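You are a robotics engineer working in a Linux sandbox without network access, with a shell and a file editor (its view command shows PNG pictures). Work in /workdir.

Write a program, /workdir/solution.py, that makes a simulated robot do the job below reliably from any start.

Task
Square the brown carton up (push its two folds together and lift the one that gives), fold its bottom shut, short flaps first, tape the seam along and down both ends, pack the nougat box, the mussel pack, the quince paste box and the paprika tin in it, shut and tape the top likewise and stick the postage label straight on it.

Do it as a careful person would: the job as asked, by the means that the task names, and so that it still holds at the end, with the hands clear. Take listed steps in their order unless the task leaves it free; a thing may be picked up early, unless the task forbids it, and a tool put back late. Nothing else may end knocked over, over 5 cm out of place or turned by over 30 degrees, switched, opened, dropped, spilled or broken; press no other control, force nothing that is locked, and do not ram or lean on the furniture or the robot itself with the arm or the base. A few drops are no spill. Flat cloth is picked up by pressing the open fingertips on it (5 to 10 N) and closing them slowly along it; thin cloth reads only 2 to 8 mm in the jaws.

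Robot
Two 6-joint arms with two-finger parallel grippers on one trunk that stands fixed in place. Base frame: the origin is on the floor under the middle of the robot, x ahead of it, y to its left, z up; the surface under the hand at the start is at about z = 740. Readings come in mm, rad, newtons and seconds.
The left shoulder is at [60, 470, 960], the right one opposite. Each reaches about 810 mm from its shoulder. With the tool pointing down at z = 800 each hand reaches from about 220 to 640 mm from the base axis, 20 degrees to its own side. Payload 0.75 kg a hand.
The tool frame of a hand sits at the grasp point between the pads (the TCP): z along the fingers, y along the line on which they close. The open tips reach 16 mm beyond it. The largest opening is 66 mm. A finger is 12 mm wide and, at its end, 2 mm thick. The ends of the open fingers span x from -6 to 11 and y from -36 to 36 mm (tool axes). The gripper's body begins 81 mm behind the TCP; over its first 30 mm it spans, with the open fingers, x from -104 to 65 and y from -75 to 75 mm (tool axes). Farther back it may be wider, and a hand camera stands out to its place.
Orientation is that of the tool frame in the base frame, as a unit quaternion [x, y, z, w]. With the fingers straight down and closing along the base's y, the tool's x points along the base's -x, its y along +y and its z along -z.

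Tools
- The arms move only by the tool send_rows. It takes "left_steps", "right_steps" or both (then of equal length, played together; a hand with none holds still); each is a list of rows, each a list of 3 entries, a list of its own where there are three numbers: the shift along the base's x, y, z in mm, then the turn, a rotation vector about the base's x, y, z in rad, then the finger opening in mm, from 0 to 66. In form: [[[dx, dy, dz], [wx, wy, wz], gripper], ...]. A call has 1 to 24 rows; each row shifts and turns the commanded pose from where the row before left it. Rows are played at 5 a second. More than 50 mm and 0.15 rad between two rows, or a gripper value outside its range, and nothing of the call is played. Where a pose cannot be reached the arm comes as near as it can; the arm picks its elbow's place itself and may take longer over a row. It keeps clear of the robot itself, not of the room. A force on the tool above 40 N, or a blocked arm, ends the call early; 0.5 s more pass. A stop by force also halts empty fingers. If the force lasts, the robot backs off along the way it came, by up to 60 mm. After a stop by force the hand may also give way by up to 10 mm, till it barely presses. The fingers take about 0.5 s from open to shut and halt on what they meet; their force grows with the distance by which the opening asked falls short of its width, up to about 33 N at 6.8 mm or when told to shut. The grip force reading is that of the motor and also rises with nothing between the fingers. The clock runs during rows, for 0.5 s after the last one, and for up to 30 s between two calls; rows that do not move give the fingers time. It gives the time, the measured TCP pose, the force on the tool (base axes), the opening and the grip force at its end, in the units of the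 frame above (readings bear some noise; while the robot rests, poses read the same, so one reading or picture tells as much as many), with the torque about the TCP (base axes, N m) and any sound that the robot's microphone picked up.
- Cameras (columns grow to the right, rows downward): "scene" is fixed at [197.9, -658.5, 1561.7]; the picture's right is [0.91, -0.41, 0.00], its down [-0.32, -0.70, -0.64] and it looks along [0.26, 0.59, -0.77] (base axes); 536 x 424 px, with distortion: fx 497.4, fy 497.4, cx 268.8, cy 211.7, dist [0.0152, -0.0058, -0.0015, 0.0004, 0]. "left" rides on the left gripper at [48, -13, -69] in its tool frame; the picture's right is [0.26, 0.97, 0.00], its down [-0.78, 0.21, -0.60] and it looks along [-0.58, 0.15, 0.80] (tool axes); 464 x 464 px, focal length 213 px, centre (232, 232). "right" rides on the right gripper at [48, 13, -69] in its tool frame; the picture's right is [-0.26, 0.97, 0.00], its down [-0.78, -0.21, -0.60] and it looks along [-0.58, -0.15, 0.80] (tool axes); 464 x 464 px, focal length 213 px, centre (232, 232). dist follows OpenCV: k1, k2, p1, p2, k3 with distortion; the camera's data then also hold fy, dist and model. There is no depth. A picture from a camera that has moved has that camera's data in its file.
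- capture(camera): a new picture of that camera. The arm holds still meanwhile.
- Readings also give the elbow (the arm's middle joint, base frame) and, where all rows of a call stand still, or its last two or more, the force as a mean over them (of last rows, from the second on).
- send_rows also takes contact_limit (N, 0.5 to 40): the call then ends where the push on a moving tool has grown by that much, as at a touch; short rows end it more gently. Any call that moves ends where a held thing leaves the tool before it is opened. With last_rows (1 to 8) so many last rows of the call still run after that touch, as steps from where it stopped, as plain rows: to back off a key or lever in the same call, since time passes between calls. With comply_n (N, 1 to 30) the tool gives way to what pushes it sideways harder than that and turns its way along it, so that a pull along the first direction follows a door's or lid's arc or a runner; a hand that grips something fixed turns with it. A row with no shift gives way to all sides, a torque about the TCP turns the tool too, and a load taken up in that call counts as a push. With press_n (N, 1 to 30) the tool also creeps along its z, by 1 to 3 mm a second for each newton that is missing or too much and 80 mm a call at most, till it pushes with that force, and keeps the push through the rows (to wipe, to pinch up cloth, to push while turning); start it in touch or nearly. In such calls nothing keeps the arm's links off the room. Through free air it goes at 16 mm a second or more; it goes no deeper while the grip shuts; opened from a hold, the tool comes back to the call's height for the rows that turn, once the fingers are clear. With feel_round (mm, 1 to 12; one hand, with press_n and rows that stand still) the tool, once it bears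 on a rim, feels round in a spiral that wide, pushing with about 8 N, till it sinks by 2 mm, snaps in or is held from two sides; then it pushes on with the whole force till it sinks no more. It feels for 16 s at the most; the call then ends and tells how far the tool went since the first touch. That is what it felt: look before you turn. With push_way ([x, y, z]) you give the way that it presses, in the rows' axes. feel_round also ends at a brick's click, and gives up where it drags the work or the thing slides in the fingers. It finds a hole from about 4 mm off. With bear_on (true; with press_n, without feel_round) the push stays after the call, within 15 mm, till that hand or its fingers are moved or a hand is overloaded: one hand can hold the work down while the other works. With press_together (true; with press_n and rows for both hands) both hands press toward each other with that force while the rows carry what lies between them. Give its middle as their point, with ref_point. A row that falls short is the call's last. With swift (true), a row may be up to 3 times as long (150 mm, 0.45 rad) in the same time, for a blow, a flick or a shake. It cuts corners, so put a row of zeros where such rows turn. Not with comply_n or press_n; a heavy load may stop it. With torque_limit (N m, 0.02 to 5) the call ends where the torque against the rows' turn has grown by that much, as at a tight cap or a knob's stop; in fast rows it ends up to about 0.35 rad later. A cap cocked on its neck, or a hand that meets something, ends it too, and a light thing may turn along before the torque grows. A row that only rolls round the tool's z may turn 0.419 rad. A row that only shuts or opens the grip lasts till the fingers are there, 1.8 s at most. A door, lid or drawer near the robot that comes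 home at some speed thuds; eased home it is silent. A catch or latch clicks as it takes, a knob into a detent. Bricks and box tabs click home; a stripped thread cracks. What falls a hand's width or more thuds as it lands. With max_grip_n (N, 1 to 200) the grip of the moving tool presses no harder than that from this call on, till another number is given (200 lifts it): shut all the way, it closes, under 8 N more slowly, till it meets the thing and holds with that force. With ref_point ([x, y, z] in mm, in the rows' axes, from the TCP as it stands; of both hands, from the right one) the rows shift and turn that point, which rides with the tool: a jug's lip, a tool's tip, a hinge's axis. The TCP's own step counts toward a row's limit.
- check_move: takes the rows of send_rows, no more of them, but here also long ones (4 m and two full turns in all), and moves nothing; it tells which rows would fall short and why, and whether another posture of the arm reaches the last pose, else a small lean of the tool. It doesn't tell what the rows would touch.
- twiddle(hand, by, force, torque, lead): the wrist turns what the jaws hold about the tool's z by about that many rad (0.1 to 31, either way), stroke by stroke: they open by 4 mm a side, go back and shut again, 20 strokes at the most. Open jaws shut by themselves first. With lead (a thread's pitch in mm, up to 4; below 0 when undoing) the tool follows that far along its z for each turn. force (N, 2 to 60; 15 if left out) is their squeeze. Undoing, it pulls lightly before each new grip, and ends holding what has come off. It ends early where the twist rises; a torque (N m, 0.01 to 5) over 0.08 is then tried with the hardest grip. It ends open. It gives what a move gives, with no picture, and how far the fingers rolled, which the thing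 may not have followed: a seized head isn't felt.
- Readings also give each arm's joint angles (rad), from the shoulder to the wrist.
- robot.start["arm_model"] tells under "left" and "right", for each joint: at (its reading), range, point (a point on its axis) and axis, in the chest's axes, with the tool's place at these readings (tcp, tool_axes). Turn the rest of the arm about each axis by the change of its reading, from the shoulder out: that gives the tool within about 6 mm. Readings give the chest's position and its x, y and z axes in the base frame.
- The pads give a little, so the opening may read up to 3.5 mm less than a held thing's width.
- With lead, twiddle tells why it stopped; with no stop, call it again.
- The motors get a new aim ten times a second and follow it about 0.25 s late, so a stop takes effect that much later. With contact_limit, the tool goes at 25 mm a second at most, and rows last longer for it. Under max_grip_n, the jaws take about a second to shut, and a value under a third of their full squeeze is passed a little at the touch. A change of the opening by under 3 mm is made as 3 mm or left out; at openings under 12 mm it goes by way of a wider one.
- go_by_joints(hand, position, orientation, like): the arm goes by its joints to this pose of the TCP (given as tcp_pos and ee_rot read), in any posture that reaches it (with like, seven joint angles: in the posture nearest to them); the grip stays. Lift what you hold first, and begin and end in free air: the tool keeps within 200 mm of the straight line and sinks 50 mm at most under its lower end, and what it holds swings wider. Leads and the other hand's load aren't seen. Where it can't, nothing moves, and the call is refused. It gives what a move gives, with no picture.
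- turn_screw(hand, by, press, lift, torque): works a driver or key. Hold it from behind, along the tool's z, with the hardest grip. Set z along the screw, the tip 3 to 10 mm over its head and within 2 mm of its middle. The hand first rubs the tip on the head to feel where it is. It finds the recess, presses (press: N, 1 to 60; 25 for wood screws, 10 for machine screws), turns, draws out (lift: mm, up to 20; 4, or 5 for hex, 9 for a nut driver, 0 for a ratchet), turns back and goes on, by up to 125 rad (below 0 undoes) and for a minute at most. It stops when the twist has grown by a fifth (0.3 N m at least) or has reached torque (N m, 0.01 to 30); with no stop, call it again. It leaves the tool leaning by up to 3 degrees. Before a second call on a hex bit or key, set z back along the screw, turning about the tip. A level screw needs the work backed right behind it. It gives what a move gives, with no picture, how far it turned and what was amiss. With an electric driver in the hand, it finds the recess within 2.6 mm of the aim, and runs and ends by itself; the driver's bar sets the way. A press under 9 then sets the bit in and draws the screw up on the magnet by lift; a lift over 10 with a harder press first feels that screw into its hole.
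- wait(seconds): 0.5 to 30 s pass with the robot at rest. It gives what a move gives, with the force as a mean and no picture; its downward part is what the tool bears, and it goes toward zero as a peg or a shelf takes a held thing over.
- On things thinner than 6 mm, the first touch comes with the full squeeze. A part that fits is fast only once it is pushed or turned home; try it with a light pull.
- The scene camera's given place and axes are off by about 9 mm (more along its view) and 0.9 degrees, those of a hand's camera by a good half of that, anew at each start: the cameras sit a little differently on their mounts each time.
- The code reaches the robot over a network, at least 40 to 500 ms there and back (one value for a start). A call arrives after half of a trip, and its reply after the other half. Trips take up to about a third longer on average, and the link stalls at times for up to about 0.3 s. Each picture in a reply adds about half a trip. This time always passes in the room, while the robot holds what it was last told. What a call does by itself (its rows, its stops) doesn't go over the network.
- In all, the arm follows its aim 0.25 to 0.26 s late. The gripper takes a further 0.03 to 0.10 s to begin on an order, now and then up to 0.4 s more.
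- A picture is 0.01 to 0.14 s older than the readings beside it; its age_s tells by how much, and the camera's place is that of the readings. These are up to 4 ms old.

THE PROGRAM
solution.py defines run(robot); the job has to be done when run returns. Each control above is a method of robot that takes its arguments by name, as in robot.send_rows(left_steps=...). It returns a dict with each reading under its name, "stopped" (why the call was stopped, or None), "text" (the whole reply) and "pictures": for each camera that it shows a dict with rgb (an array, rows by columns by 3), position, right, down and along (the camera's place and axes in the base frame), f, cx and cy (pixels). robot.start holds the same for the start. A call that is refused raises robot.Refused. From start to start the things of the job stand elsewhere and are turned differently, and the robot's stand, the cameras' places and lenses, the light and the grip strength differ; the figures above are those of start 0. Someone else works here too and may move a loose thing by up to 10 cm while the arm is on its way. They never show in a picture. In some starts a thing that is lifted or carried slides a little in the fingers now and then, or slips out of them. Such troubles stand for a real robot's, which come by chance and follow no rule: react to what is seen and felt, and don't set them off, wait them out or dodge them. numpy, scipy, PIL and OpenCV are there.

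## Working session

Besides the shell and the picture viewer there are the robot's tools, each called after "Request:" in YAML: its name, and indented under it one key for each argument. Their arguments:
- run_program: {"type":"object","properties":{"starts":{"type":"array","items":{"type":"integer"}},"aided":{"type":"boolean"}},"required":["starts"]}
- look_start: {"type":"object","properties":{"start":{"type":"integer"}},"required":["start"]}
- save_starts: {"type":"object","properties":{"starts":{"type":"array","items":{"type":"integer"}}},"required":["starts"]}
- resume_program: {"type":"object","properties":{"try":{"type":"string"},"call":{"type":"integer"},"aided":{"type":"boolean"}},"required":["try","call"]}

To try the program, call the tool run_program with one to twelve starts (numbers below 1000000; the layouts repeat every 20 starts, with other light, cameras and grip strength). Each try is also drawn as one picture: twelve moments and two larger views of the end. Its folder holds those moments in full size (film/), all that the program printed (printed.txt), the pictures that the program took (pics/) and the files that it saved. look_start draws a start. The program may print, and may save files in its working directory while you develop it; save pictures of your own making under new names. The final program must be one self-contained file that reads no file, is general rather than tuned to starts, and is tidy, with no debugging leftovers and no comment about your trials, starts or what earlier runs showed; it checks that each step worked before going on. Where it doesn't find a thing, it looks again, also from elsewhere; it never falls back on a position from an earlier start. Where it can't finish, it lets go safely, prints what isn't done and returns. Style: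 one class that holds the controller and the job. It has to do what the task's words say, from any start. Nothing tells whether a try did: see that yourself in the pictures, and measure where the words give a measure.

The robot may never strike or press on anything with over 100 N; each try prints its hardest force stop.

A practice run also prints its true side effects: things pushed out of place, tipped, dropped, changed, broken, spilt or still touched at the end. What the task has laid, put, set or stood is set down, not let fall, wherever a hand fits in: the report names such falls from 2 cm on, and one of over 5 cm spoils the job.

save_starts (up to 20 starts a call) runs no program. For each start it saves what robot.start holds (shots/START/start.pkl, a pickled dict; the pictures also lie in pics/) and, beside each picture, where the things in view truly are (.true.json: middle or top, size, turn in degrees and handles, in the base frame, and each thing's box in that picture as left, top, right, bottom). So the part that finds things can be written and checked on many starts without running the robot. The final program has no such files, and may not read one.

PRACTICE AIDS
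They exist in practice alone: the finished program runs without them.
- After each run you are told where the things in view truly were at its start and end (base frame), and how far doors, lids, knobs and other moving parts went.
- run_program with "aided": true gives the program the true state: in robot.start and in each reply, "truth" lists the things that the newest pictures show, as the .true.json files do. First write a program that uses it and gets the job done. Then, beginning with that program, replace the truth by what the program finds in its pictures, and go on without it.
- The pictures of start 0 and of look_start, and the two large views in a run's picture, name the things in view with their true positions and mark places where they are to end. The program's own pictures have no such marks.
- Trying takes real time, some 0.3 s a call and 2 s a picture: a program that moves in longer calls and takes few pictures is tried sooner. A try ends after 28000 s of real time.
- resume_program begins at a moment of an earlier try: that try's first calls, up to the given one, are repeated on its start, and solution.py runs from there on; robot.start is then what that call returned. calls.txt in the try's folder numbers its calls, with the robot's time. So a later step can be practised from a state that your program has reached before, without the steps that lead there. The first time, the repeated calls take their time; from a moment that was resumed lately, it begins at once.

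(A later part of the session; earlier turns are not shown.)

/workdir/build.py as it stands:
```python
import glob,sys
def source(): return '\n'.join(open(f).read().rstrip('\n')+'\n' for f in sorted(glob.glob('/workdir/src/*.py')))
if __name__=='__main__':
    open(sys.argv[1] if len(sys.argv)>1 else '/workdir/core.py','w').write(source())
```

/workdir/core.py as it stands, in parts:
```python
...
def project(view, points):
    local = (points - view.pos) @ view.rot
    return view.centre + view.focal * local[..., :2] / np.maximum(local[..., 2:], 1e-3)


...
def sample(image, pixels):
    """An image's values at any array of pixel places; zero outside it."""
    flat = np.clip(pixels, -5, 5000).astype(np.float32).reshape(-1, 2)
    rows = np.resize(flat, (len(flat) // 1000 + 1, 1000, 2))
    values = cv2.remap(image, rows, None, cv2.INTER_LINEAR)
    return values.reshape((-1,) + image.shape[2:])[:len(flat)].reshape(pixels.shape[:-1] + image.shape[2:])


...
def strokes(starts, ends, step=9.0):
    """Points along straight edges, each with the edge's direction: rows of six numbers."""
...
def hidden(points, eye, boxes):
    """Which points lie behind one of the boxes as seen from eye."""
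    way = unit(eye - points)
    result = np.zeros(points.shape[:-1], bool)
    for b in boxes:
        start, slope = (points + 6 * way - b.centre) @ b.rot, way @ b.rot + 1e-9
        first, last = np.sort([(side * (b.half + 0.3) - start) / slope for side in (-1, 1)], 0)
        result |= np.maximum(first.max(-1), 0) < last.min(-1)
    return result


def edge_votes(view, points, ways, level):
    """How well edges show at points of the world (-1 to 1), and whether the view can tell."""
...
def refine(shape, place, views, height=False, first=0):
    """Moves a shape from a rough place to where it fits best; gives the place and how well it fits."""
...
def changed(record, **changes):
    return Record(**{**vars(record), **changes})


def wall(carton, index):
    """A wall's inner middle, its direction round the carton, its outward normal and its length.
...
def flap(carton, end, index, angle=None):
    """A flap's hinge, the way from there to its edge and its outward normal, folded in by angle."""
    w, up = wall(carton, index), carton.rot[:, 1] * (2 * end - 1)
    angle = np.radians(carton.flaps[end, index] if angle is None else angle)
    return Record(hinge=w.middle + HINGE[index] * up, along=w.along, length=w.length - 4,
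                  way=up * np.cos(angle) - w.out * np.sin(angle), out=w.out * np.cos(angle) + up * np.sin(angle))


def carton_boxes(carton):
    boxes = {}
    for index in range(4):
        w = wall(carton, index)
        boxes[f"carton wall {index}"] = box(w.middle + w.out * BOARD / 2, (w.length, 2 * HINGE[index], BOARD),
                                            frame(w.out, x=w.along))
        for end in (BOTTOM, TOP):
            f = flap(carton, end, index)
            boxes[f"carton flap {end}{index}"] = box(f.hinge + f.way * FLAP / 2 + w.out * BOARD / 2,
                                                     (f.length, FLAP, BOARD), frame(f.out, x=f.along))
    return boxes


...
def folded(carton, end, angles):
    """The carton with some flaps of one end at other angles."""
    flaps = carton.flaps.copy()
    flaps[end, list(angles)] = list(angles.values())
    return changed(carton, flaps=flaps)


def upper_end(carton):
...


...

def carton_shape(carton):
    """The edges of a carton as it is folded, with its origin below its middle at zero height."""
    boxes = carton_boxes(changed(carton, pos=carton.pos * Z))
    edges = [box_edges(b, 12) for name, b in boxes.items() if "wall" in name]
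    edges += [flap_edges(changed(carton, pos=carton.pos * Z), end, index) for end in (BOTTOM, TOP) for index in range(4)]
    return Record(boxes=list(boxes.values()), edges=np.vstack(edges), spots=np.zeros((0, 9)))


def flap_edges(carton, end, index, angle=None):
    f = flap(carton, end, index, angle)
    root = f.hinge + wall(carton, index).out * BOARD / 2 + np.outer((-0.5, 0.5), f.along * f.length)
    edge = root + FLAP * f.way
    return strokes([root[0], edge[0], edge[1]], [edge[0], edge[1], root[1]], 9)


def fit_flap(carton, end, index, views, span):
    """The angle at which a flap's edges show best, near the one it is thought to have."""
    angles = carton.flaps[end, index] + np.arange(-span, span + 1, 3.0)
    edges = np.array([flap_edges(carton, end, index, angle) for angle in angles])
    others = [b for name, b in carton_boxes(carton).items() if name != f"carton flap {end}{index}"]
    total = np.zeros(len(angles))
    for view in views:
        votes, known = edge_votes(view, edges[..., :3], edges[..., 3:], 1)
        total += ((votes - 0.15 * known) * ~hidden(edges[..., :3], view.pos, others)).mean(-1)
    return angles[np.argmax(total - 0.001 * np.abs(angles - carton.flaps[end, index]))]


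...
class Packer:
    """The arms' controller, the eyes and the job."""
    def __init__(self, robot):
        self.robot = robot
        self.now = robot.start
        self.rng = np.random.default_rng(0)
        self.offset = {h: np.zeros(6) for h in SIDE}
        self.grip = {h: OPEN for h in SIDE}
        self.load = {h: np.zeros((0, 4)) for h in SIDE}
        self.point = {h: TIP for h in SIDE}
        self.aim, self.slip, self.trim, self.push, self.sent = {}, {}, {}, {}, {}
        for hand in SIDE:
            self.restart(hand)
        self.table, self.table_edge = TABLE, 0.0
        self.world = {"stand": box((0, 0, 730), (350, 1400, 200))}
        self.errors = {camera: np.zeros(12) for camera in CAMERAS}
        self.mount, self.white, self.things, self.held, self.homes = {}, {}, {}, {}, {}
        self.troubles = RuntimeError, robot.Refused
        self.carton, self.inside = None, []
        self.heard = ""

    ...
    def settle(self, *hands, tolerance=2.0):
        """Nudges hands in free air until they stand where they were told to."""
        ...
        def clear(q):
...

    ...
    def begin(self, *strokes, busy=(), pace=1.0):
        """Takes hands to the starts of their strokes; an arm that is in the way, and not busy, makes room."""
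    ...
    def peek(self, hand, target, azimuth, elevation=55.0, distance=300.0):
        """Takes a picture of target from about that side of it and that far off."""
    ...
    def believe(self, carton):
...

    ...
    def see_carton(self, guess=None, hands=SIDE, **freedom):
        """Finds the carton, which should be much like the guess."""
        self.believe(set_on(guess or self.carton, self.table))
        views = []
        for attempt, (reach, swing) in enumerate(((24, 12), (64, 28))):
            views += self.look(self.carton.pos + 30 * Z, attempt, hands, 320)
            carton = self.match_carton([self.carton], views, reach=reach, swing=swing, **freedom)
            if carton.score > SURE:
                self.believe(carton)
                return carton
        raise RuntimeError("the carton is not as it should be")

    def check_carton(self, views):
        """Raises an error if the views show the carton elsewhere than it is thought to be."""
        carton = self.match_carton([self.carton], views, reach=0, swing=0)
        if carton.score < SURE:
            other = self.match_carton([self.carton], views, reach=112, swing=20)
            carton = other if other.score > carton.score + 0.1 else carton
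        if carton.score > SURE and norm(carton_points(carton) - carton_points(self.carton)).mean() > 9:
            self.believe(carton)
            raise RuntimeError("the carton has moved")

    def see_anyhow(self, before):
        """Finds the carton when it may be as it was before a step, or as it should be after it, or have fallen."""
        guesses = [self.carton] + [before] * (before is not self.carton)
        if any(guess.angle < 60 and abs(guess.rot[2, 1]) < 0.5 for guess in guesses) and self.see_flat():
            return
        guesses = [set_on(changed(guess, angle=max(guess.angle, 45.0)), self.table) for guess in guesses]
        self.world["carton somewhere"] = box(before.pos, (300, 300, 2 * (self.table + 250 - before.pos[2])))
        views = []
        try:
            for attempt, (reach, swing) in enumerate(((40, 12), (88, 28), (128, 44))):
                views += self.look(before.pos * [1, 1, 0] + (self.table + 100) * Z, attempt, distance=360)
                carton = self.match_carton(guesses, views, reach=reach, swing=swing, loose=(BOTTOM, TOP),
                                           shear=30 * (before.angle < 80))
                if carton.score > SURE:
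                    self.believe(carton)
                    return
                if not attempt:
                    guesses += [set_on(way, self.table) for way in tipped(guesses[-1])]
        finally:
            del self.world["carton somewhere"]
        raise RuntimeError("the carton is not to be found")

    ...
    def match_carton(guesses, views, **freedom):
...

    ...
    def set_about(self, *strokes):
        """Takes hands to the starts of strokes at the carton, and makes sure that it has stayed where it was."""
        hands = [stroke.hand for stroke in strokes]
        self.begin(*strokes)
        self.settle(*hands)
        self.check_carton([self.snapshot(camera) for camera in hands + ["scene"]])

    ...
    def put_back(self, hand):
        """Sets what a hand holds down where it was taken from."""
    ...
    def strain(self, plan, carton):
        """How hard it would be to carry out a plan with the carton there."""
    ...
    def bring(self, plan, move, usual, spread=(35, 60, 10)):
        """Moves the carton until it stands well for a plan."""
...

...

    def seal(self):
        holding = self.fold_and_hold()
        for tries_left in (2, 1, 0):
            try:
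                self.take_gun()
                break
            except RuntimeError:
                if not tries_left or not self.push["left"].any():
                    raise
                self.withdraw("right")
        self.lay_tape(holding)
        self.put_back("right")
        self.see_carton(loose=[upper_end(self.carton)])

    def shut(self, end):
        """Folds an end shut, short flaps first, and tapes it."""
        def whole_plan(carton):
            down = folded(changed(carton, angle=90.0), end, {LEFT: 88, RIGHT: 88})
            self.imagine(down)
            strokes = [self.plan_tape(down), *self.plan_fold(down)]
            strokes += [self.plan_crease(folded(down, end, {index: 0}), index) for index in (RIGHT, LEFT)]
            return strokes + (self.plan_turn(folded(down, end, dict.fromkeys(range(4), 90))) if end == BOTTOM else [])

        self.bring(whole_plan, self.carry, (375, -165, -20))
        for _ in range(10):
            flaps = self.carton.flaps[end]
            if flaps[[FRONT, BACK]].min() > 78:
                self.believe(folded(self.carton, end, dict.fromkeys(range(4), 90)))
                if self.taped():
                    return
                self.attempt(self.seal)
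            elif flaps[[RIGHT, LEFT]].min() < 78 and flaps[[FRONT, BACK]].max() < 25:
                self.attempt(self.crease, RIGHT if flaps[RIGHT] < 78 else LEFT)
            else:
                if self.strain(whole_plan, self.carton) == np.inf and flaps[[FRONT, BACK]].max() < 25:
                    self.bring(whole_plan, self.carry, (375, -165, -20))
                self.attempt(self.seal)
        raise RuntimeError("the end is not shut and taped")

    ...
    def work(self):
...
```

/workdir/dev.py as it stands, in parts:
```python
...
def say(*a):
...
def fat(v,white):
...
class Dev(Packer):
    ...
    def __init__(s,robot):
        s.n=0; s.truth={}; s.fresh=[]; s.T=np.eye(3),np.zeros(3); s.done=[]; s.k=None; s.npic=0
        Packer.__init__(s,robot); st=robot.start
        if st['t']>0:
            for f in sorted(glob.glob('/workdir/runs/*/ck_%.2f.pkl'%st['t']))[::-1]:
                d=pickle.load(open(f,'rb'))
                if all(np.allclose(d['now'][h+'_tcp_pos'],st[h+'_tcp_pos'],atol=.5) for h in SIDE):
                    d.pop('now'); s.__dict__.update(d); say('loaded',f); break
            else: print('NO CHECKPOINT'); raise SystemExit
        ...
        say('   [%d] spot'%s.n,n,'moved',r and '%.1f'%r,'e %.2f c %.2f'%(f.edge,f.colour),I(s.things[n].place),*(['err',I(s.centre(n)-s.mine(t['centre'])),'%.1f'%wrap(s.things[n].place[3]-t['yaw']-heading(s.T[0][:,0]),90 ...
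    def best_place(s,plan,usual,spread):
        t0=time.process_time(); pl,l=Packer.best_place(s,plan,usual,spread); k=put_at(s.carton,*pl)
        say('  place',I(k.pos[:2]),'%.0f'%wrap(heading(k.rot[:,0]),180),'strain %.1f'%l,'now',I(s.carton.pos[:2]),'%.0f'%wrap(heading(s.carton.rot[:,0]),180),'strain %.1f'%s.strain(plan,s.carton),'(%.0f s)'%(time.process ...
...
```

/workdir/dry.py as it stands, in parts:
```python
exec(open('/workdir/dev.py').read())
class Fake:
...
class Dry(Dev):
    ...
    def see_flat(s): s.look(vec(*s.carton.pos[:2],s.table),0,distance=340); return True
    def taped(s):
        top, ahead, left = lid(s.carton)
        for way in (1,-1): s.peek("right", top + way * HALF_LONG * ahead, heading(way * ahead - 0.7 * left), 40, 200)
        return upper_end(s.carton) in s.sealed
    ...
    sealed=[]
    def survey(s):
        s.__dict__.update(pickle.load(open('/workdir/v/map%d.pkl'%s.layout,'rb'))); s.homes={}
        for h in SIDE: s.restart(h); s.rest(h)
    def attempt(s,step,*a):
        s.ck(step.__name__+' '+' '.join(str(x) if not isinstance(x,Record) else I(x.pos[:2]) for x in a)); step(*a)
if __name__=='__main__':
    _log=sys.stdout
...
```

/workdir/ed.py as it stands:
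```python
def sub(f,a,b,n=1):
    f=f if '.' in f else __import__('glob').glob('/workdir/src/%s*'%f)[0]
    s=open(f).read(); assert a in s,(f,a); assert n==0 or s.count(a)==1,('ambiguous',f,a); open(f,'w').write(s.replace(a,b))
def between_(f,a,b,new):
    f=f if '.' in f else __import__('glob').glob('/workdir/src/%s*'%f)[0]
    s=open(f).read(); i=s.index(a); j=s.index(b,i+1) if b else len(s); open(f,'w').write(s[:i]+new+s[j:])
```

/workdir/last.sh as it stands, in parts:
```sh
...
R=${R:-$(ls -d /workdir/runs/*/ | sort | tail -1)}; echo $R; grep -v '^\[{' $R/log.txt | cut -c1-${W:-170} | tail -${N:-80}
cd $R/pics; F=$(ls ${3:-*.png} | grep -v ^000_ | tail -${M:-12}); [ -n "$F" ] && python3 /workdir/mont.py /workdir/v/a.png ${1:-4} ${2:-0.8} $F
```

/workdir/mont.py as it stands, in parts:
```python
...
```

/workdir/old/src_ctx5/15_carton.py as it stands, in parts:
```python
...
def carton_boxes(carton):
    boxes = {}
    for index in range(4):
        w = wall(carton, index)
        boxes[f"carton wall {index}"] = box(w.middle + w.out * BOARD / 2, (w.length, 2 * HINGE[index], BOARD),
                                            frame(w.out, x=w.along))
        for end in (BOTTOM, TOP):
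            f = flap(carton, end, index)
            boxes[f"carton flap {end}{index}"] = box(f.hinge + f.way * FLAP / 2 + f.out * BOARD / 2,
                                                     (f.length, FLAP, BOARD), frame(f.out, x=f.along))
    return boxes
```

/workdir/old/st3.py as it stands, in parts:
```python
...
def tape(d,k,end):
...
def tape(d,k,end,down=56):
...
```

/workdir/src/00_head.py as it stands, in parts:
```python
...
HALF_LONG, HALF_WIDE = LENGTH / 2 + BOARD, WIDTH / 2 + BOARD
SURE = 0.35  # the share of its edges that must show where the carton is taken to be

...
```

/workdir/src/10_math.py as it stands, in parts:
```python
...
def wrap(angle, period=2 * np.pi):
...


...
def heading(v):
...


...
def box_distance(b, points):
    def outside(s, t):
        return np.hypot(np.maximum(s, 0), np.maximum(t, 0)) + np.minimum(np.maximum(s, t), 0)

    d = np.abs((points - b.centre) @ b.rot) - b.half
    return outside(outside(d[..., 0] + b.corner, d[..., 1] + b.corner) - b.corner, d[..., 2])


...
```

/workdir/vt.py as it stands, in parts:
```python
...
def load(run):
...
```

Request:
resume_program:
  try: "086_start6"
  call: 89
  aided: true

```text
start 6: the program ran to its end; ended at 652 s after 257 calls; force stops 0; side effects: none; picture: runs/088_start6/film.png
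truly, at the start (base frame, mm): brown carton middle [431.0, -128.0, 742.0], turned -90.0 degrees; nougat box middle [572.0, 200.0, 759.0], turned 87.0 degrees; brown carton inside top [388.0, -128.0, 816.0], turned -90.0 degrees; mussel pack middle [486.0, 193.0, 762.0], turned 82.0 degrees; quince paste box middle [398.0, 326.0, 766.0], turned 81.0 degrees; paprika tin middle [518.0, 315.0, 781.0], turned 91.0 degrees; postage label middle [372.0, 203.0, 823.0], turned 85.0 degrees; label feeder middle [346.0, 206.0, 785.0], turned 85.0 degrees; brown carton left bottom flap middle [349.0, -95.0, 748.0], turned to 0.0 degrees (shut 90.0, open 0.0); brown carton front bottom flap middle [345.0, -128.0, 742.0], turned to 0.0 degrees (shut 90.0, open 0.0); brown carton left wall middle [431.0, -95.0, 748.0], turned to 2.0 degrees (shut 90.0, open 0.0); parcel board middle [451.0, 246.0, 744.0], turned 85.0 degrees; brown carton left top flap middle [512.0, -95.0, 748.0], turned to 0.0 degrees (shut 90.0, open 0.0); brown carton back bottom flap middle [346.0, -273.0, 751.0], turned to 0.0 degrees (shut 90.0, open 0.0); brown carton front top flap middle [516.0, -128.0, 742.0], turned to 0.0 degrees (shut 90.0, open 0.0); brown carton back wall middle [431.0, -273.0, 751.0], turned to 178.0 degrees (shut 90.0, open 0.0)
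truly, at the end (base frame, mm): brown carton middle [374.0, -247.0, 861.0], turned -22.0 degrees; nougat box middle [572.0, 200.0, 759.0], turned 87.0 degrees; brown carton inside top [401.0, -178.0, 904.0], turned -22.0 degrees; mussel pack middle [486.0, 193.0, 762.0], turned 82.0 degrees; quince paste box middle [398.0, 326.0, 766.0], turned 81.0 degrees; paprika tin middle [518.0, 315.0, 781.0], turned 91.0 degrees; postage label middle [372.0, 203.0, 823.0], turned 85.0 degrees; brown carton left bottom flap middle [334.0, -149.0, 906.0], turned to 89.9 degrees (shut 90.0, open 0.0); brown carton back bottom flap middle [409.0, -141.0, 910.0], turned to 89.8 degrees (shut 90.0, open 0.0); brown carton front bottom flap middle [388.0, -212.0, 909.0], turned to 90.3 degrees (shut 90.0, open 0.0); brown carton left wall middle [299.0, -137.0, 861.0], turned to 92.5 degrees (shut 90.0, open 0.0); brown carton back wall middle [423.0, -106.0, 861.0], turned to 87.5 degrees (shut 90.0, open 0.0); brown carton right bottom flap middle [463.0, -204.0, 906.0], turned to 89.9 degrees (shut 90.0, open 0.0); brown carton left top flap middle [299.0, -136.0, 780.0], turned to -1.2 degrees (shut 90.0, open 0.0); brown carton right wall middle [498.0, -216.0, 861.0], turned to 92.5 degrees (shut 90.0, open 0.0); brown carton front top flap middle [374.0, -246.0, 776.0], turned to 0.2 degrees (shut 90.0, open 0.0)
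truly, parts that move: brown carton left bottom flap turns from 90 (shut) to 0 (open) degrees: 0 at the start, 0 to 145.6 on the way, 89.9 at the end; brown carton front bottom flap turns from 90 (shut) to 0 (open) degrees: 0 at the start, 0 to 90.3 on the way, 90.3 at the end; brown carton left wall turns from 90 (shut) to 0 (open) degrees: 2 at the start, 2 to 135 on the way, 92.5 at the end; brown carton left top flap turns from 90 (shut) to 0 (open) degrees: 0 at the start, -1.4 to 0 on the way, -1.2 at the end; brown carton back bottom flap turns from 90 (shut) to 0 (open) degrees: 0 at the start, -10.1 to 89.8 on the way, 89.8 at the end; brown carton front top flap turns from 90 (shut) to 0 (open) degrees: 0 at the start, 0 to 1.5 on the way, 0.2 at the end; brown carton back wall turns from 90 (shut) to 0 (open) degrees: 178 at the start, 45 to 178 on the way, 87.5 at the end; brown carton right bottom flap turns from 90 (shut) to 0 (open) degrees: -0 at the start, -0.2 to 145.6 on the way, 89.9 at the end
```

```bash
cd /workdir; cat > lg.sh <<'E'
#!/bin/bash
# compact log: lg.sh RUN [v]  (v: with motion lines)
R=$(ls -d /workdir/runs/$1* | head -1)
if [ "$2" = v ]; then cat $R/log.txt; else grep -v '^    \[' $R/log.txt; fi | sed -e 's/up [-0-9]* [-0-9]* [-0-9]* //' -e 's/^ *true  *c [-0-9]* [-0-9]* [-0-9]* yaw [-0-9.]* /   T /' | awk '/^   T /{printf " ##%s\n",$0;p=0;next}{if(p)printf "\n";printf "%s",$0;p=1}END{print ""}' | cut -c1-${W:-230}
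E
chmod +x lg.sh; ./lg.sh 088
```

```text
loaded /workdir/runs/086_start6/ck_196.70.pkl
== squaring the carton up t 197
CK stand_up  call 90 t 198
   [95] fit 0.43 c 437 -155 796 yaw -95.9 th 46 fl 0 0 0 0 | 0 0 0 0 (rs, 0 s) ##   T th 45 fl 1 -0 0 0 | 0 0 0 0  err 1 1 0 -0.1
   [106] fit 0.44 c 420 -155 862 yaw -96.5 th 42 fl 0 0 0 0 | 0 0 0 0 (lrs, 1 s) ##   T th 44 fl 1 -0 1 0 | 1 1 0 -1  err 2 1 0 -0.1
  place 397 -120 84 strain 0.8 now 420 -155 84 strain 1.3 (2 s)
CK bend_square  call 107 t 226
   [114] fit 0.32 c 420 -155 862 yaw -96.5 th 42 fl 0 0 0 0 | 0 0 0 0 (rls, 0 s) ##   T th 44 fl 1 -0 1 0 | 1 1 0 -1  err 1 2 0 -0.2
   [114] fit 0.32 c 420 -155 862 yaw -96.5 th 42 fl 0 0 0 0 | 0 0 0 0 (rls, 0 s) ##   T th 44 fl 1 -0 1 0 | 1 1 0 -1  err 1 2 0 -0.2
   [126] fit 0.41 c 419 -171 862 yaw -96.4 th 84 fl 0 0 3 3 | 0 0 0 0 (lrs, 1 s) ##   T th 85 fl 1 -0 -0 2 | 1 1 0 -1  err 3 0 0 -0.3
== shutting and taping its bottom t 259
  place 370 -172 -17 strain 4.9 now 419 -171 84 strain inf (8 s)
CK carry 370 -172 call 127 t 269
   [131] fit 0.33 c 419 -172 862 yaw -96.4 th 84 fl 0 0 3 3 | 0 0 0 0 (rs, 0 s) ##   T th 85 fl 1 -0 -0 2 | 0 1 0 -1  err 3 -1 0 -0.3
   [131] fit 0.33 c 419 -171 862 yaw -96.3 th 84 fl 0 0 3 3 | 0 0 0 0 (rs, 0 s) ##   T th 85 fl 1 -0 -0 2 | 0 1 0 -1  err 3 0 0 -0.2
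   [141] fit 0.45 c 375 -174 862 yaw -18.5 th 84 fl 0 3 0 3 | 0 0 0 0 (lrs, 1 s) ##   T th 82 fl 0 -0 -0 2 | 0 1 0 -1  err 0 2 0 -1.3
CK crease 1 call 142 t 296
   [146] fit 0.19 c 376 -175 862 yaw -19.6 th 84 fl 0 3 0 3 | 0 0 0 0 (rs, 0 s) ##   T th 82 fl 0 -0 -0 2 | 0 1 1 -1  err 2 1 0 -2.4
   [146] fit 0.17 c 418 -279 862 yaw 2.1 th 84 fl 0 3 0 3 | 0 0 0 0 (rs, 0 s) ##   T th 82 fl 0 -0 -0 2 | 0 1 1 -1  err 43 -103 0 19.2
   [159] fit 0.43 c 384 -171 862 yaw -22.2 th 86 fl 0 97 0 0 | 0 0 0 0 (lrs, 1 s) ##   T th 87 fl 0 96 -2 1 | 1 1 1 -1  err 0 2 0 -0.7
CK crease 3 call 160 t 330
   [165] fit 0.12 c 386 -173 862 yaw -21.3 th 86 fl 0 97 0 0 | 0 0 0 0 (rs, 0 s) ##   T th 87 fl 0 96 -2 1 | 1 1 1 -1  err 2 0 0 0.2
   [165] fit 0.15 c 298 -279 862 yaw -2.2 th 86 fl 0 97 0 0 | 0 0 0 0 (rs, 0 s) ##   T th 87 fl 0 96 -2 1 | 1 1 1 -1  err -85 -106 0 19.3
   [179] fit 0.51 c 376 -171 862 yaw -23.1 th 88 fl 0 85 -3 94 | 0 0 0 0 (lrs, 1 s) ##   T th 87 fl 0 85 -1 96 | 1 1 1 -1  err -0 1 0 -0.5
CK seal  call 180 t 368
   [185] fit 0.49 c 376 -172 862 yaw -23.1 th 88 fl 0 85 -3 94 | 0 0 0 0 (rls, 0 s) ##   T th 87 fl 0 85 -1 96 | 1 1 1 -1  err -0 0 0 -0.5
   [193] fit 0.43 c 370 -166 862 yaw -24.5 th 90 fl 84 87 84 87 | 0 0 0 0 (rs, 0 s) ##   T th 92 fl 90 90 87 90 | 1 1 1 -1  err -3 -2 0 1.2
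   [195] spot gun moved 0.7 e 0.64 c 0.47 465 -474 778 360 err -0 -1 0 -0.1 tilt 0
  [239] ! heard snap
   [252] fit 0.34 c 385 -144 862 yaw -24.5 th 90 fl 87 96 87 96 | 0 0 0 0 (lrs, 1 s) ##   T th 92 fl 90 90 90 90 | 1 1 1 -1  err 7 22 0 0.2
   [257] fit 0.37 c 369 -188 862 yaw -24.3 th 90 fl 90 105 90 105 | 0 0 0 0 (lrslrs, 1 s) ##   T th 92 fl 90 90 90 90 | 1 1 1 -1  err -9 -22 0 0.4
CK seal  call 263 t 513
   [269] fit 0.27 c 371 -188 862 yaw -24.5 th 90 fl 90 90 90 90 | 0 0 0 0 (rls, 0 s) ##   T th 92 fl 90 90 90 90 | 1 1 1 -1  err -7 -22 0 0.2
   [269] fit 0.27 c 371 -188 862 yaw -24.5 th 90 fl 90 90 90 90 | 0 0 0 0 (rls, 1 s) ##   T th 92 fl 90 90 90 90 | 1 1 1 -1  err -7 -22 0 0.2
   [277] fit 0.32 c 376 -168 862 yaw -24.2 th 90 fl 42 84 69 84 | 0 0 0 0 (rs, 0 s) ##   T th 92 fl 90 90 90 90 | 2 1 0 -1  err -2 -1 0 0.4
   [280] fit 0.39 c 369 -190 862 yaw -24.5 th 90 fl 87 105 87 105 | 0 0 0 0 (rsrs, 1 s) ##   T th 92 fl 90 90 90 90 | 2 1 0 -1  err -9 -23 0 0.0
   [282] spot gun moved 9.5 e 0.65 c 0.47 470 -471 778 364 err 0 -1 0 -0.5 tilt 0
  [309] ! heard snap
   [345] fit 0.36 c 400 -173 862 yaw -21.0 th 90 fl 63 81 48 84 | 0 0 0 0 (lrs, 1 s) ##   T th 92 fl 90 90 90 90 | 0 1 0 -1  err -2 0 0 0.3
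CK seal  call 346 t 652
end t 652 calls 346
```

View /workdir/runs/088_start6/film.png

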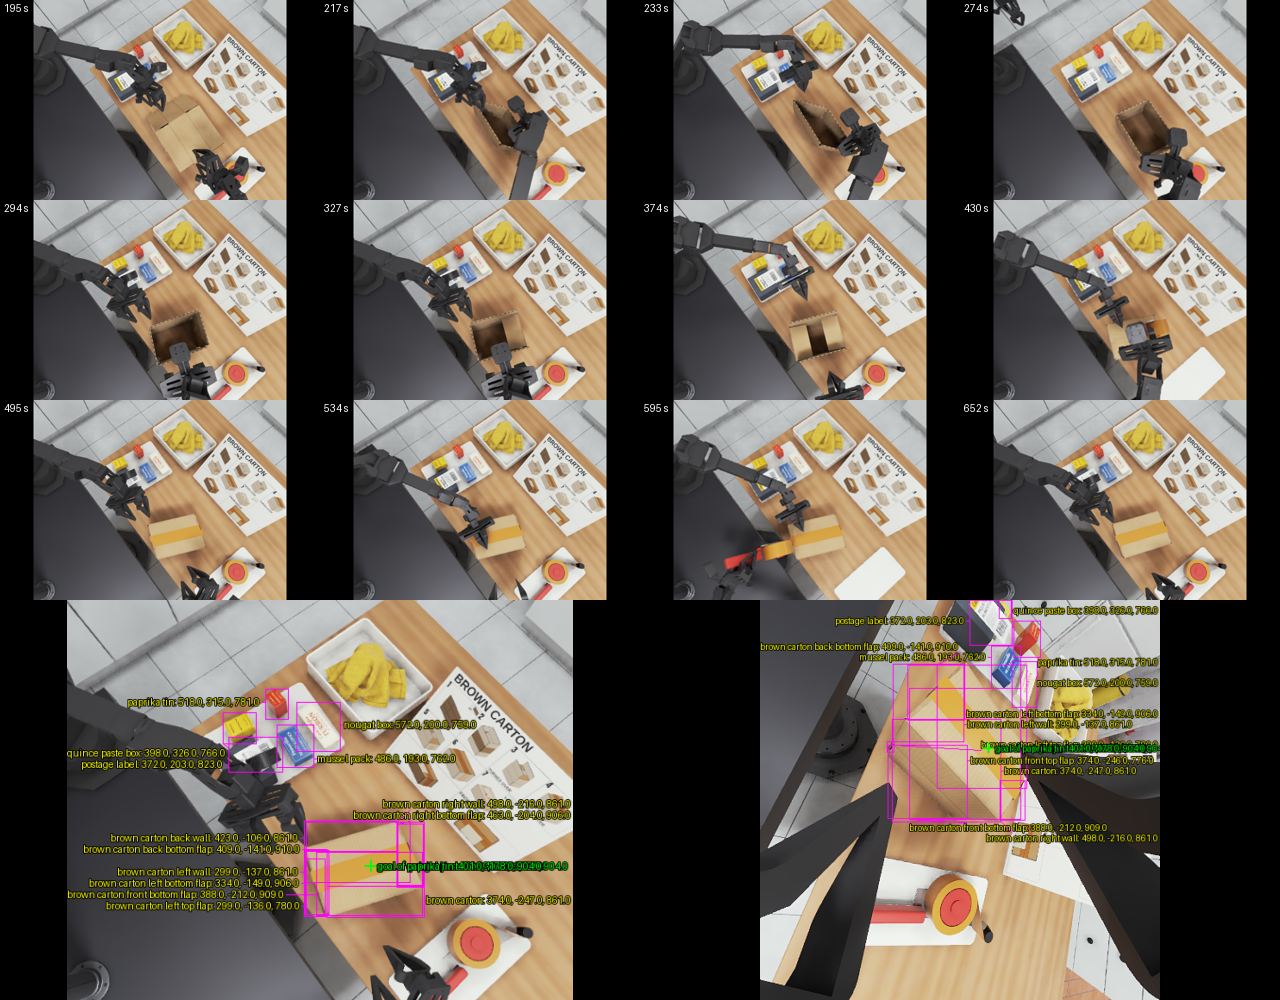

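```bash
cd /workdir; cat > fv.py <<'E'
exec(open('/workdir/dev.py').read())
def loadfit(f):
    d=pickle.load(open(f,'rb')); d['views']=[fat(v,d['white']) for v in d['views']]; return d
def draw(v,k,col=(0,255,0),crop=True,level=2):
    im=np.clip(v.rgb[...,::-1]*(0.6+0.4*v.clear[...,None]),0,255).astype(np.uint8); im=cv2.resize(im,None,fx=2,fy=2,interpolation=cv2.INTER_CUBIC)
    sh=carton_shape(k); off=vec(*k.pos[:2],0); e=sh.edges[~hidden(sh.edges[:,:3],v.pos-off,sh.boxes)]
    px=project(v,e[:,:3]+off); vo,kn=edge_votes(v,e[:,:3]+off,e[:,3:],level)
    for p,x,n in zip(px,vo,kn):
        if np.isfinite(p).all() and np.abs(p).max()<2000: cv2.circle(im,tuple(np.round(2*p+.5).astype(int).tolist()),1,(255,0,0) if n<.5 else (0,255,0) if x>.3 else (0,0,255),-1)
    c=np.clip(2*np.median(px,0),230,np.array(im.shape[1::-1])-230).astype(int)
    return im[c[1]-230:c[1]+230,c[0]-230:c[0]+230]
def sheet(items,out='/workdir/v/a.png',cols=3):
    ims=list(items)
    while len(ims)%cols: ims.append(ims[0]*0)
    cv2.imwrite(out,np.vstack([np.hstack(ims[i:i+cols]) for i in range(0,len(ims),cols)]))
if __name__=='__main__':
    ims=[]
    for a in sys.argv[1:]:
        r,n=a.split(':'); d=loadfit(glob.glob('/workdir/runs/%s*/fit_%04d.pkl'%(r,int(n)))[0]); ims+=[draw(v,d['true'] or d['fit']) for v in d['views'][-3:]]
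    sheet(ims)
E
export OMP_NUM_THREADS=1; python3 fv.py 088:252 088:141 088:165
```

```text
(no output)
```

View /workdir/v/a.png

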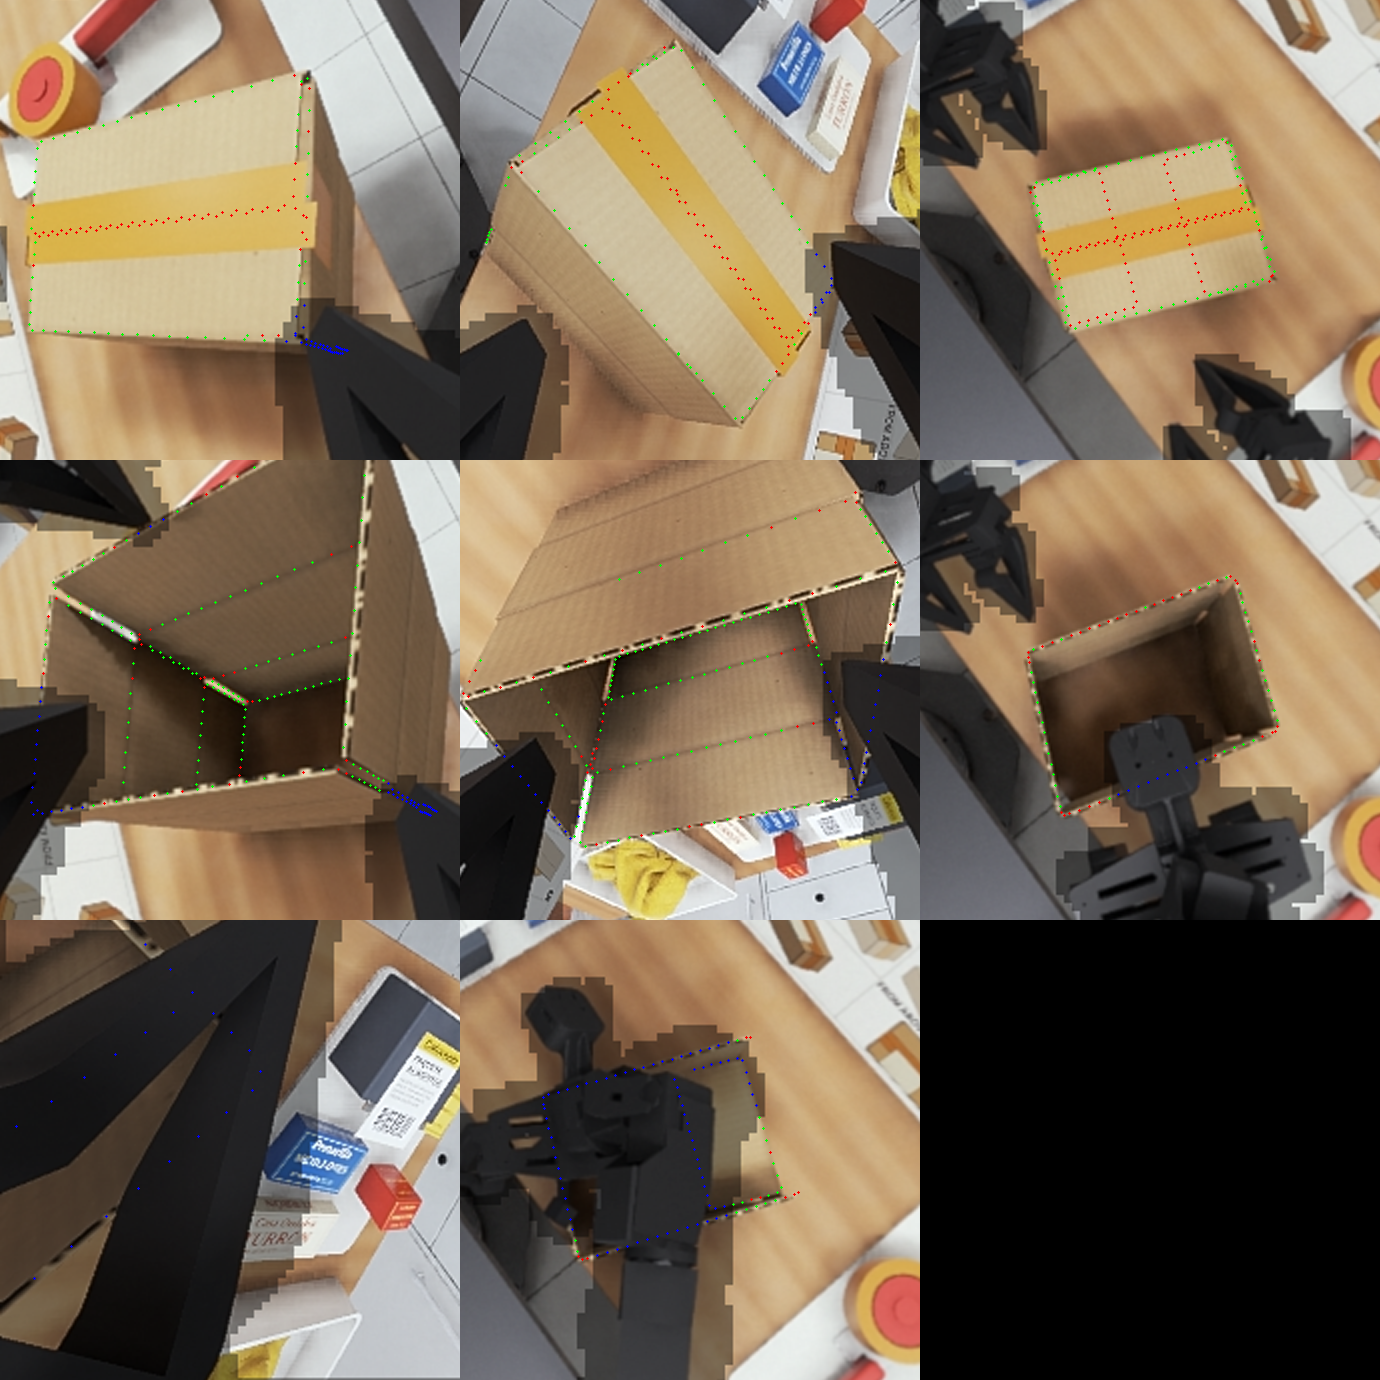

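```bash
cd /workdir; python3 - <<'E'
from ed import *
between_('17','def carton_shape','def fit_flap','''def carton_shape(carton):
    """The edges of a carton as it is folded, with its origin below its middle at zero height."""
    carton, edges = changed(carton, pos=carton.pos * Z), []
    for index in range(4):
        w = wall(carton, index)
        corners = w.middle + np.outer([-0.5, 0.5, 0.5, -0.5], w.along * w.length)
        corners += np.outer([-1, -1, 1, 1], carton.rot[:, 1] * HINGE[index])
        edges += [strokes(corners + face, np.roll(corners, 1, 0) + face, 14) for face in (0, BOARD * w.out)]
        edges += [flap_edges(carton, end, index, rim=carton.flaps[end, index] < 80 or index % 2) for end in (BOTTOM, TOP)]
    return Record(boxes=list(carton_boxes(carton).values()), edges=np.vstack(edges), spots=np.zeros((0, 9)))


def flap_edges(carton, end, index, angle=None, rim=True):
    """The edges of both faces of a flap; the rim of a long flap that is shut may lie under tape."""
    f = flap(carton, end, index, angle)
    root = f.hinge + np.outer((-0.5, 0.5), f.along * f.length)
    edge = root + FLAP * f.way
    starts, ends = np.array([root[0], edge[1], edge[0]][:2 + rim]), np.array([edge[0], root[1], edge[1]][:2 + rim])
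    return np.vstack([strokes(starts + face, ends + face, 14) for face in (0, BOARD * f.out)])


''')
sub('17','''    others = [b for name, b in carton_boxes(carton).items() if name != f"carton flap {end}{index}"]
''','''    others = [b for name, b in carton_boxes(carton).items() if name != f"carton flap {end}{index}"]
''')
sub('14','(points + 6 * way - b.centre)','(points - b.centre)')
sub('14','(side * (b.half + 0.3) - start)','(side * (b.half - 0.4) - start)')
sub('15','''box(f.hinge + f.way * FLAP / 2 + w.out * BOARD / 2,''','''box(f.hinge + f.way * FLAP / 2 + f.out * BOARD / 2,''')
sub('35','''for camera in hands + ["scene"]])''','''for camera in CAMERAS])''')
sub('35','''        hands = [stroke.hand for stroke in strokes]
        self.begin(*strokes)
        self.settle(*hands)
''','''        self.begin(*strokes)
        self.settle(*(stroke.hand for stroke in strokes))
''')
E
cat > ft.py <<'E'
exec(open('/workdir/fv.py').read().split("if __name__")[0])
for pat in sys.argv[1:]:
  for f in sorted(glob.glob('/workdir/runs/%s*/fit_%s.pkl'%(*pat.split(':'),'*')[:2])):
    d=loadfit(f); t=d['true']
    if t is None: continue
    t0=time.process_time(); k=Packer.match_carton(d['guesses'],d['views'],**d['f']); dt=time.process_time()-t0
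    st=refine(carton_shape(t),vec(*t.pos[:2],0,0),d['views'],first=2).edge
    print(f.split('/')[-2][:3],f[-8:-4],''.join(v.camera[0] for v in d['views']),'old %.2f new %.2f true %.2f'%(d['fit'].score,k.score,st),'err',I(k.pos-t.pos),'%.1f'%wrap(heading(k.rot[:,0])-heading(t.rot[:,0]),360),'th %.0f/%.0f'%(k.angle,t.angle),'fl',I((k.flaps-t.flaps)[upper_end(k)]),'%.0fs'%dt)
E
export OMP_NUM_THREADS=1; python3 ft.py 088 & python3 ft.py 087 > v/o.txt; wait; cat v/o.txt; python3 fv.py 088:252 088:141 
```

```text
088 0095 rs old 0.43 new 0.45 true 0.44 err -1 1 0 -0.3 th 46/45 fl -1 0 -0 0 0s
088 0106 lrs old 0.44 new 0.40 true 0.42 err 1 -1 0 0.1 th 44/44 fl -1 0 -1 0 1s
088 0114 rls old 0.32 new 0.32 true 0.38 err -0 -5 0 1.3 th 42/44 fl -1 0 -1 0 1s
088 0126 lrs old 0.41 new 0.39 true 0.40 err 0 1 0 0.2 th 84/85 fl -1 -3 0 2 2s
088 0131 rs old 0.33 new 0.36 true 0.35 err 1 1 0 -0.2 th 84/85 fl -1 0 3 2 1s
088 0141 lrs old 0.45 new 0.44 true 0.44 err -3 1 0 -0.5 th 84/82 fl -0 0 0 2 1s
088 0146 rs old 0.17 new 0.23 true 0.26 err 1 -1 0 -0.4 th 84/82 fl -0 3 0 2 1s
088 0159 lrs old 0.43 new 0.44 true 0.44 err -2 0 0 -0.2 th 88/87 fl -0 1 -2 2 1s
088 0165 rs old 0.15 new 0.21 true 0.18 err -25 2 0 23.2 th 86/87 fl -0 1 2 -1 1s
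088 0179 lrs old 0.51 new 0.45 true 0.45 err -1 0 0 -0.1 th 88/87 fl -0 0 -2 1 1s
088 0185 rls old 0.49 new 0.40 true 0.42 err -1 -0 0 -0.5 th 88/87 fl -0 0 -2 -2 0s
088 0193 rs old 0.43 new 0.33 true 0.35 err -2 -1 0 0.2 th 90/92 fl -6 0 -3 0 1s
088 0252 lrs old 0.34 new 0.34 true 0.43 err 0 0 0 0.2 th 90/92 fl -27 -12 -42 30 1s
088 0257 lrslrs old 0.37 new 0.33 true 0.46 err -2 0 0 0.2 th 90/92 fl -48 -9 -42 9 2s
088 0269 rls old 0.27 new 0.32 true 0.34 err -1 -2 0 1.8 th 90/92 fl -0 0 0 0 0s
088 0277 rs old 0.32 new 0.28 true 0.31 err 2 -2 0 -0.4 th 90/92 fl -51 -9 -18 15 1s
088 0280 rsrs old 0.39 new 0.33 true 0.37 err 1 -0 0 0.1 th 90/92 fl -51 21 -39 3 1s
088 0345 lrs old 0.36 new 0.33 true 0.41 err -2 0 0 -0.1 th 90/92 fl -27 -9 -42 -12 1s
087 0103 lrs old 0.16 new 0.14 true 0.52 err -60 -26 68 4.1 th 67/43 fl -1 -0 0 0 2s
087 0108 lrslrs old 0.15 new 0.11 true 0.52 err -64 -34 68 2.5 th 76/43 fl -1 -0 0 0 4s
087 0113 lrslrslrs old 0.19 new 0.23 true 0.54 err -170 -140 68 4.9 th 26/43 fl -1 -0 0 0 23s
087 0118 lrs old 0.18 new 0.19 true 0.50 err -61 -24 68 3.2 th 67/43 fl -4 48 3 45 2s
087 0123 lrslrs old 0.20 new 0.16 true 0.50 err -62 -45 68 3.5 th 73/43 fl -4 -51 3 15 5s
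087 0129 lrslrslrs old 0.26 new 0.31 true 0.52 err -167 69 68 4.5 th 30/43 fl -1 -0 6 0 23s
```

```bash
cd /workdir/runs/088_start6; ls pics | sed -n '1,200p' | tr '\n' ' ' | cut -c1-1500; grep -n "capture" calls.txt | sed -n '45,56p'
```

```text
122_right.json 122_right.png 123_scene.json 123_scene.png 132_left.json 132_left.png 134_right.json 134_right.png 135_scene.json 135_scene.png 142_right.json 142_right.png 143_left.json 143_left.png 144_scene.json 144_scene.png 154_left.json 154_left.png 156_right.json 156_right.png 157_scene.json 157_scene.png 162_right.json 162_right.png 163_scene.json 163_scene.png 171_left.json 171_left.png 173_right.json 173_right.png 174_scene.json 174_scene.png 178_right.json 178_right.png 179_scene.json 179_scene.png 190_left.json 190_left.png 192_right.json 192_right.png 193_scene.json 193_scene.png 198_right.json 198_right.png 199_scene.json 199_scene.png 211_left.json 211_left.png 213_right.json 213_right.png 214_scene.json 214_scene.png 218_right.json 218_right.png 219_left.json 219_left.png 220_scene.json 220_scene.png 227_right.json 227_right.png 228_scene.json 228_scene.png 230_right.json 230_right.png 288_left.json 288_left.png 290_right.json 290_right.png 291_scene.json 291_scene.png 293_left.json 293_left.png 295_right.json 295_right.png 296_scene.json 296_scene.png 298_right.json 298_right.png 301_right.json 301_right.png 306_right.json 306_right.png 307_left.json 307_left.png 308_scene.json 308_scene.png 315_right.json 315_right.png 316_scene.json 316_scene.png 318_right.json 318_right.png 319_scene.json 319_scene.png 321_right.json 321_right.png 384_left.json 384_left.png 386_right.json 386_right.png 387_scene.json 387_scene.png 
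140:140 294.1 s capture
141:141 294.2 s capture
145:145 302.6 s capture
146:146 302.7 s capture
156:156 324.9 s capture
158:158 327.2 s capture
159:159 327.3 s capture
164:164 337.5 s capture
165:165 337.6 s capture
176:176 363.4 s capture
178:178 365.8 s capture
179:179 365.9 s capture
```

```bash
cd /workdir/runs/088_start6/pics; python3 /workdir/mont.py /workdir/v/a.png 2 1.4 298_right.png 301_right.png
```

```text
(no output)
```

View /workdir/v/a.png

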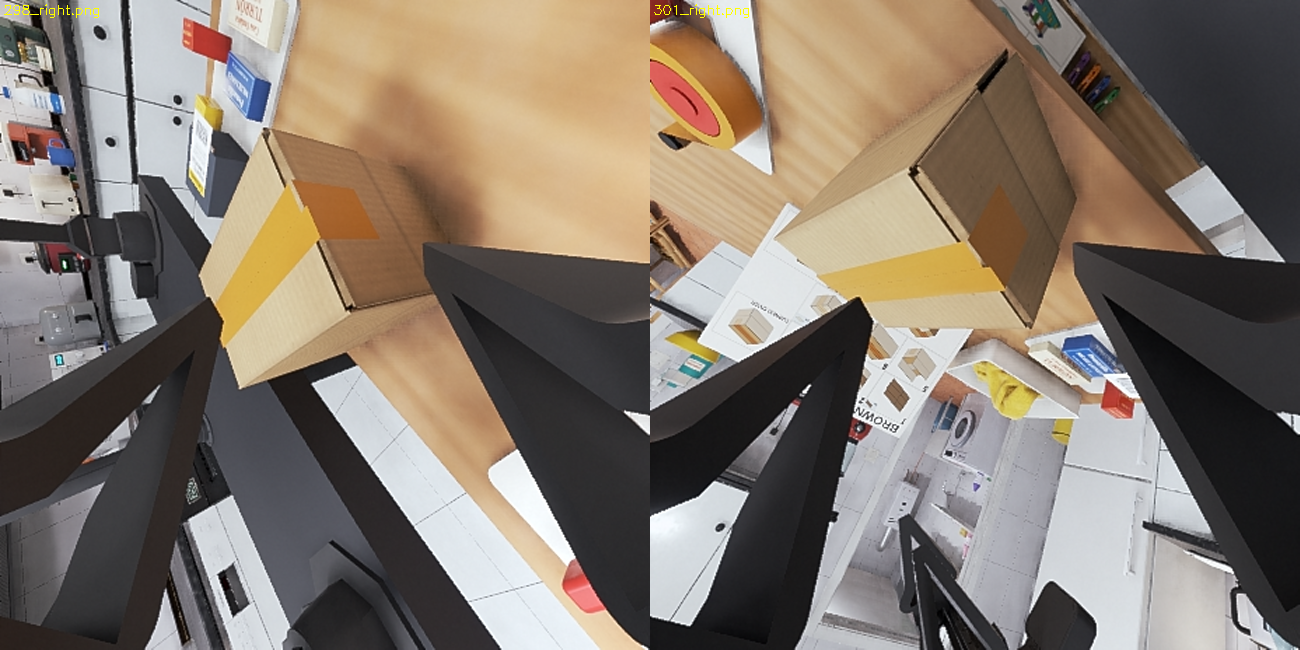

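```bash
cd /workdir; python3 - <<'E'
from ed import *
between_('60','    def taped','    def seal','''    def tape_cover(self):
        """The shares of the seam's halves and of the tops of the end walls that show tape."""
        top, ahead, left = lid(self.carton)
        shares = []
        for way in (1, -1):
            view = self.peek("right", top + way * HALF_LONG * ahead, heading(way * ahead - 0.7 * left), 40, 200)
            for line in (top + np.outer(way * np.linspace(5, HALF_LONG - 8, 8), ahead),
                         top + way * HALF_LONG * ahead - np.outer(np.linspace(16, 34, 4), Z)):
                pixels = project(view, line + np.outer([-6, 0, 6, -58, 58], left)[:, None])
                known, warmth = sample(view.clear, pixels) > 0.99, sample(view.tone, pixels)[..., 2]
                card = np.median(warmth[3:][known[3:]]) if known[3:].any() else COLOURS["card"][0][2]
                shares.append((warmth[:3][known[:3]] > card + 0.15).mean() if known[:3].any() else 1.0)
        return shares

''')
sub('60','''        self.put_back("right")
        self.see_carton(loose=[upper_end(self.carton)])
''','''        self.put_back("right")
        self.see_carton()
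        if min(self.tape_cover()) < 0.6:
            raise RuntimeError("the tape does not reach down both ends")
        self.sealed.add(upper_end(self.carton))
''')
between_('60','''        for _ in range(10):
            flaps''','''        raise RuntimeError("the end is not''','''        for _ in range(10):
            flaps = self.carton.flaps[end]
            if flaps[[FRONT, BACK]].max() > 25:
                self.attempt(self.seal)
            elif self.strain(whole_plan, self.carton) == np.inf:
                self.bring(whole_plan, self.carry, (375, -165, -20))
            elif flaps[[RIGHT, LEFT]].min() < 78:
                self.attempt(self.crease, RIGHT if flaps[RIGHT] < 78 else LEFT)
            else:
                self.attempt(self.seal)
            if end in self.sealed:
                return
''')
sub('20','self.carton, self.inside = None, []','self.carton, self.sealed, self.inside = None, set(), []')
sub('30','loose=(BOTTOM, TOP),','loose={BOTTOM, TOP} - self.sealed,')
sub('30','''            if carton.score > SURE:
                self.believe(carton)
                return carton''','''            if carton.score > (LIKELY if attempt else SURE):
                self.believe(carton)
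                return carton''')
sub('30','''                if carton.score > SURE:
                    self.believe(carton)
                    return
''','''                if carton.score > (SURE, SURE, LIKELY)[attempt]:
                    self.believe(carton)
                    return
''')
sub('30','''        if carton.score < SURE:
            other''','''        if carton.score < LIKELY:
            other''')
sub('00','SURE = 0.35  # the share of its edges that must show where the carton is taken to be','LIKELY, SURE = 0.26, 0.33  # how well its edges show where the carton is taken to be')
sub('dev.py',"    def best_place","    def tape_cover(s):\n        r=Packer.tape_cover(s); say('   tape cover',np.array(r)); return r\n    def best_place")
sub('dev.py',"d.pop('now'); s.__dict__.update(d)","d.pop('now'); s.__dict__.update(d); s.sealed=set(s.sealed)")
between_('dry.py','    def taped','    def survey','''    def tape_cover(s):
        top, ahead, left = lid(s.carton)
        for way in (1,-1): s.peek("right", top + way * HALF_LONG * ahead, heading(way * ahead - 0.7 * left), 40, 200)
        return [1]
''')
E
cat > solution.py <<'E'
exec(open('/workdir/dev.py').read())
def run(robot):
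    t0=robot.start['t']
    d=Dev(robot); d.verbose=True; d.until=lambda s,n:s.now['t']>t0+520
    d.done.append('shutting and taping its bottom')
    try:
        d.see_carton(folded(d.carton,BOTTOM,dict.fromkeys(range(4),90))); d.tape_cover(); d.sealed.add(BOTTOM); d.work()
    except SystemExit: pass
    except Exception: say(traceback.format_exc())
E
(export OMP_NUM_THREADS=1 OPENBLAS_NUM_THREADS=1; python3 dry.py 0 > v/dry0.txt 2>&1 &) 
```

```text
(no output)
```

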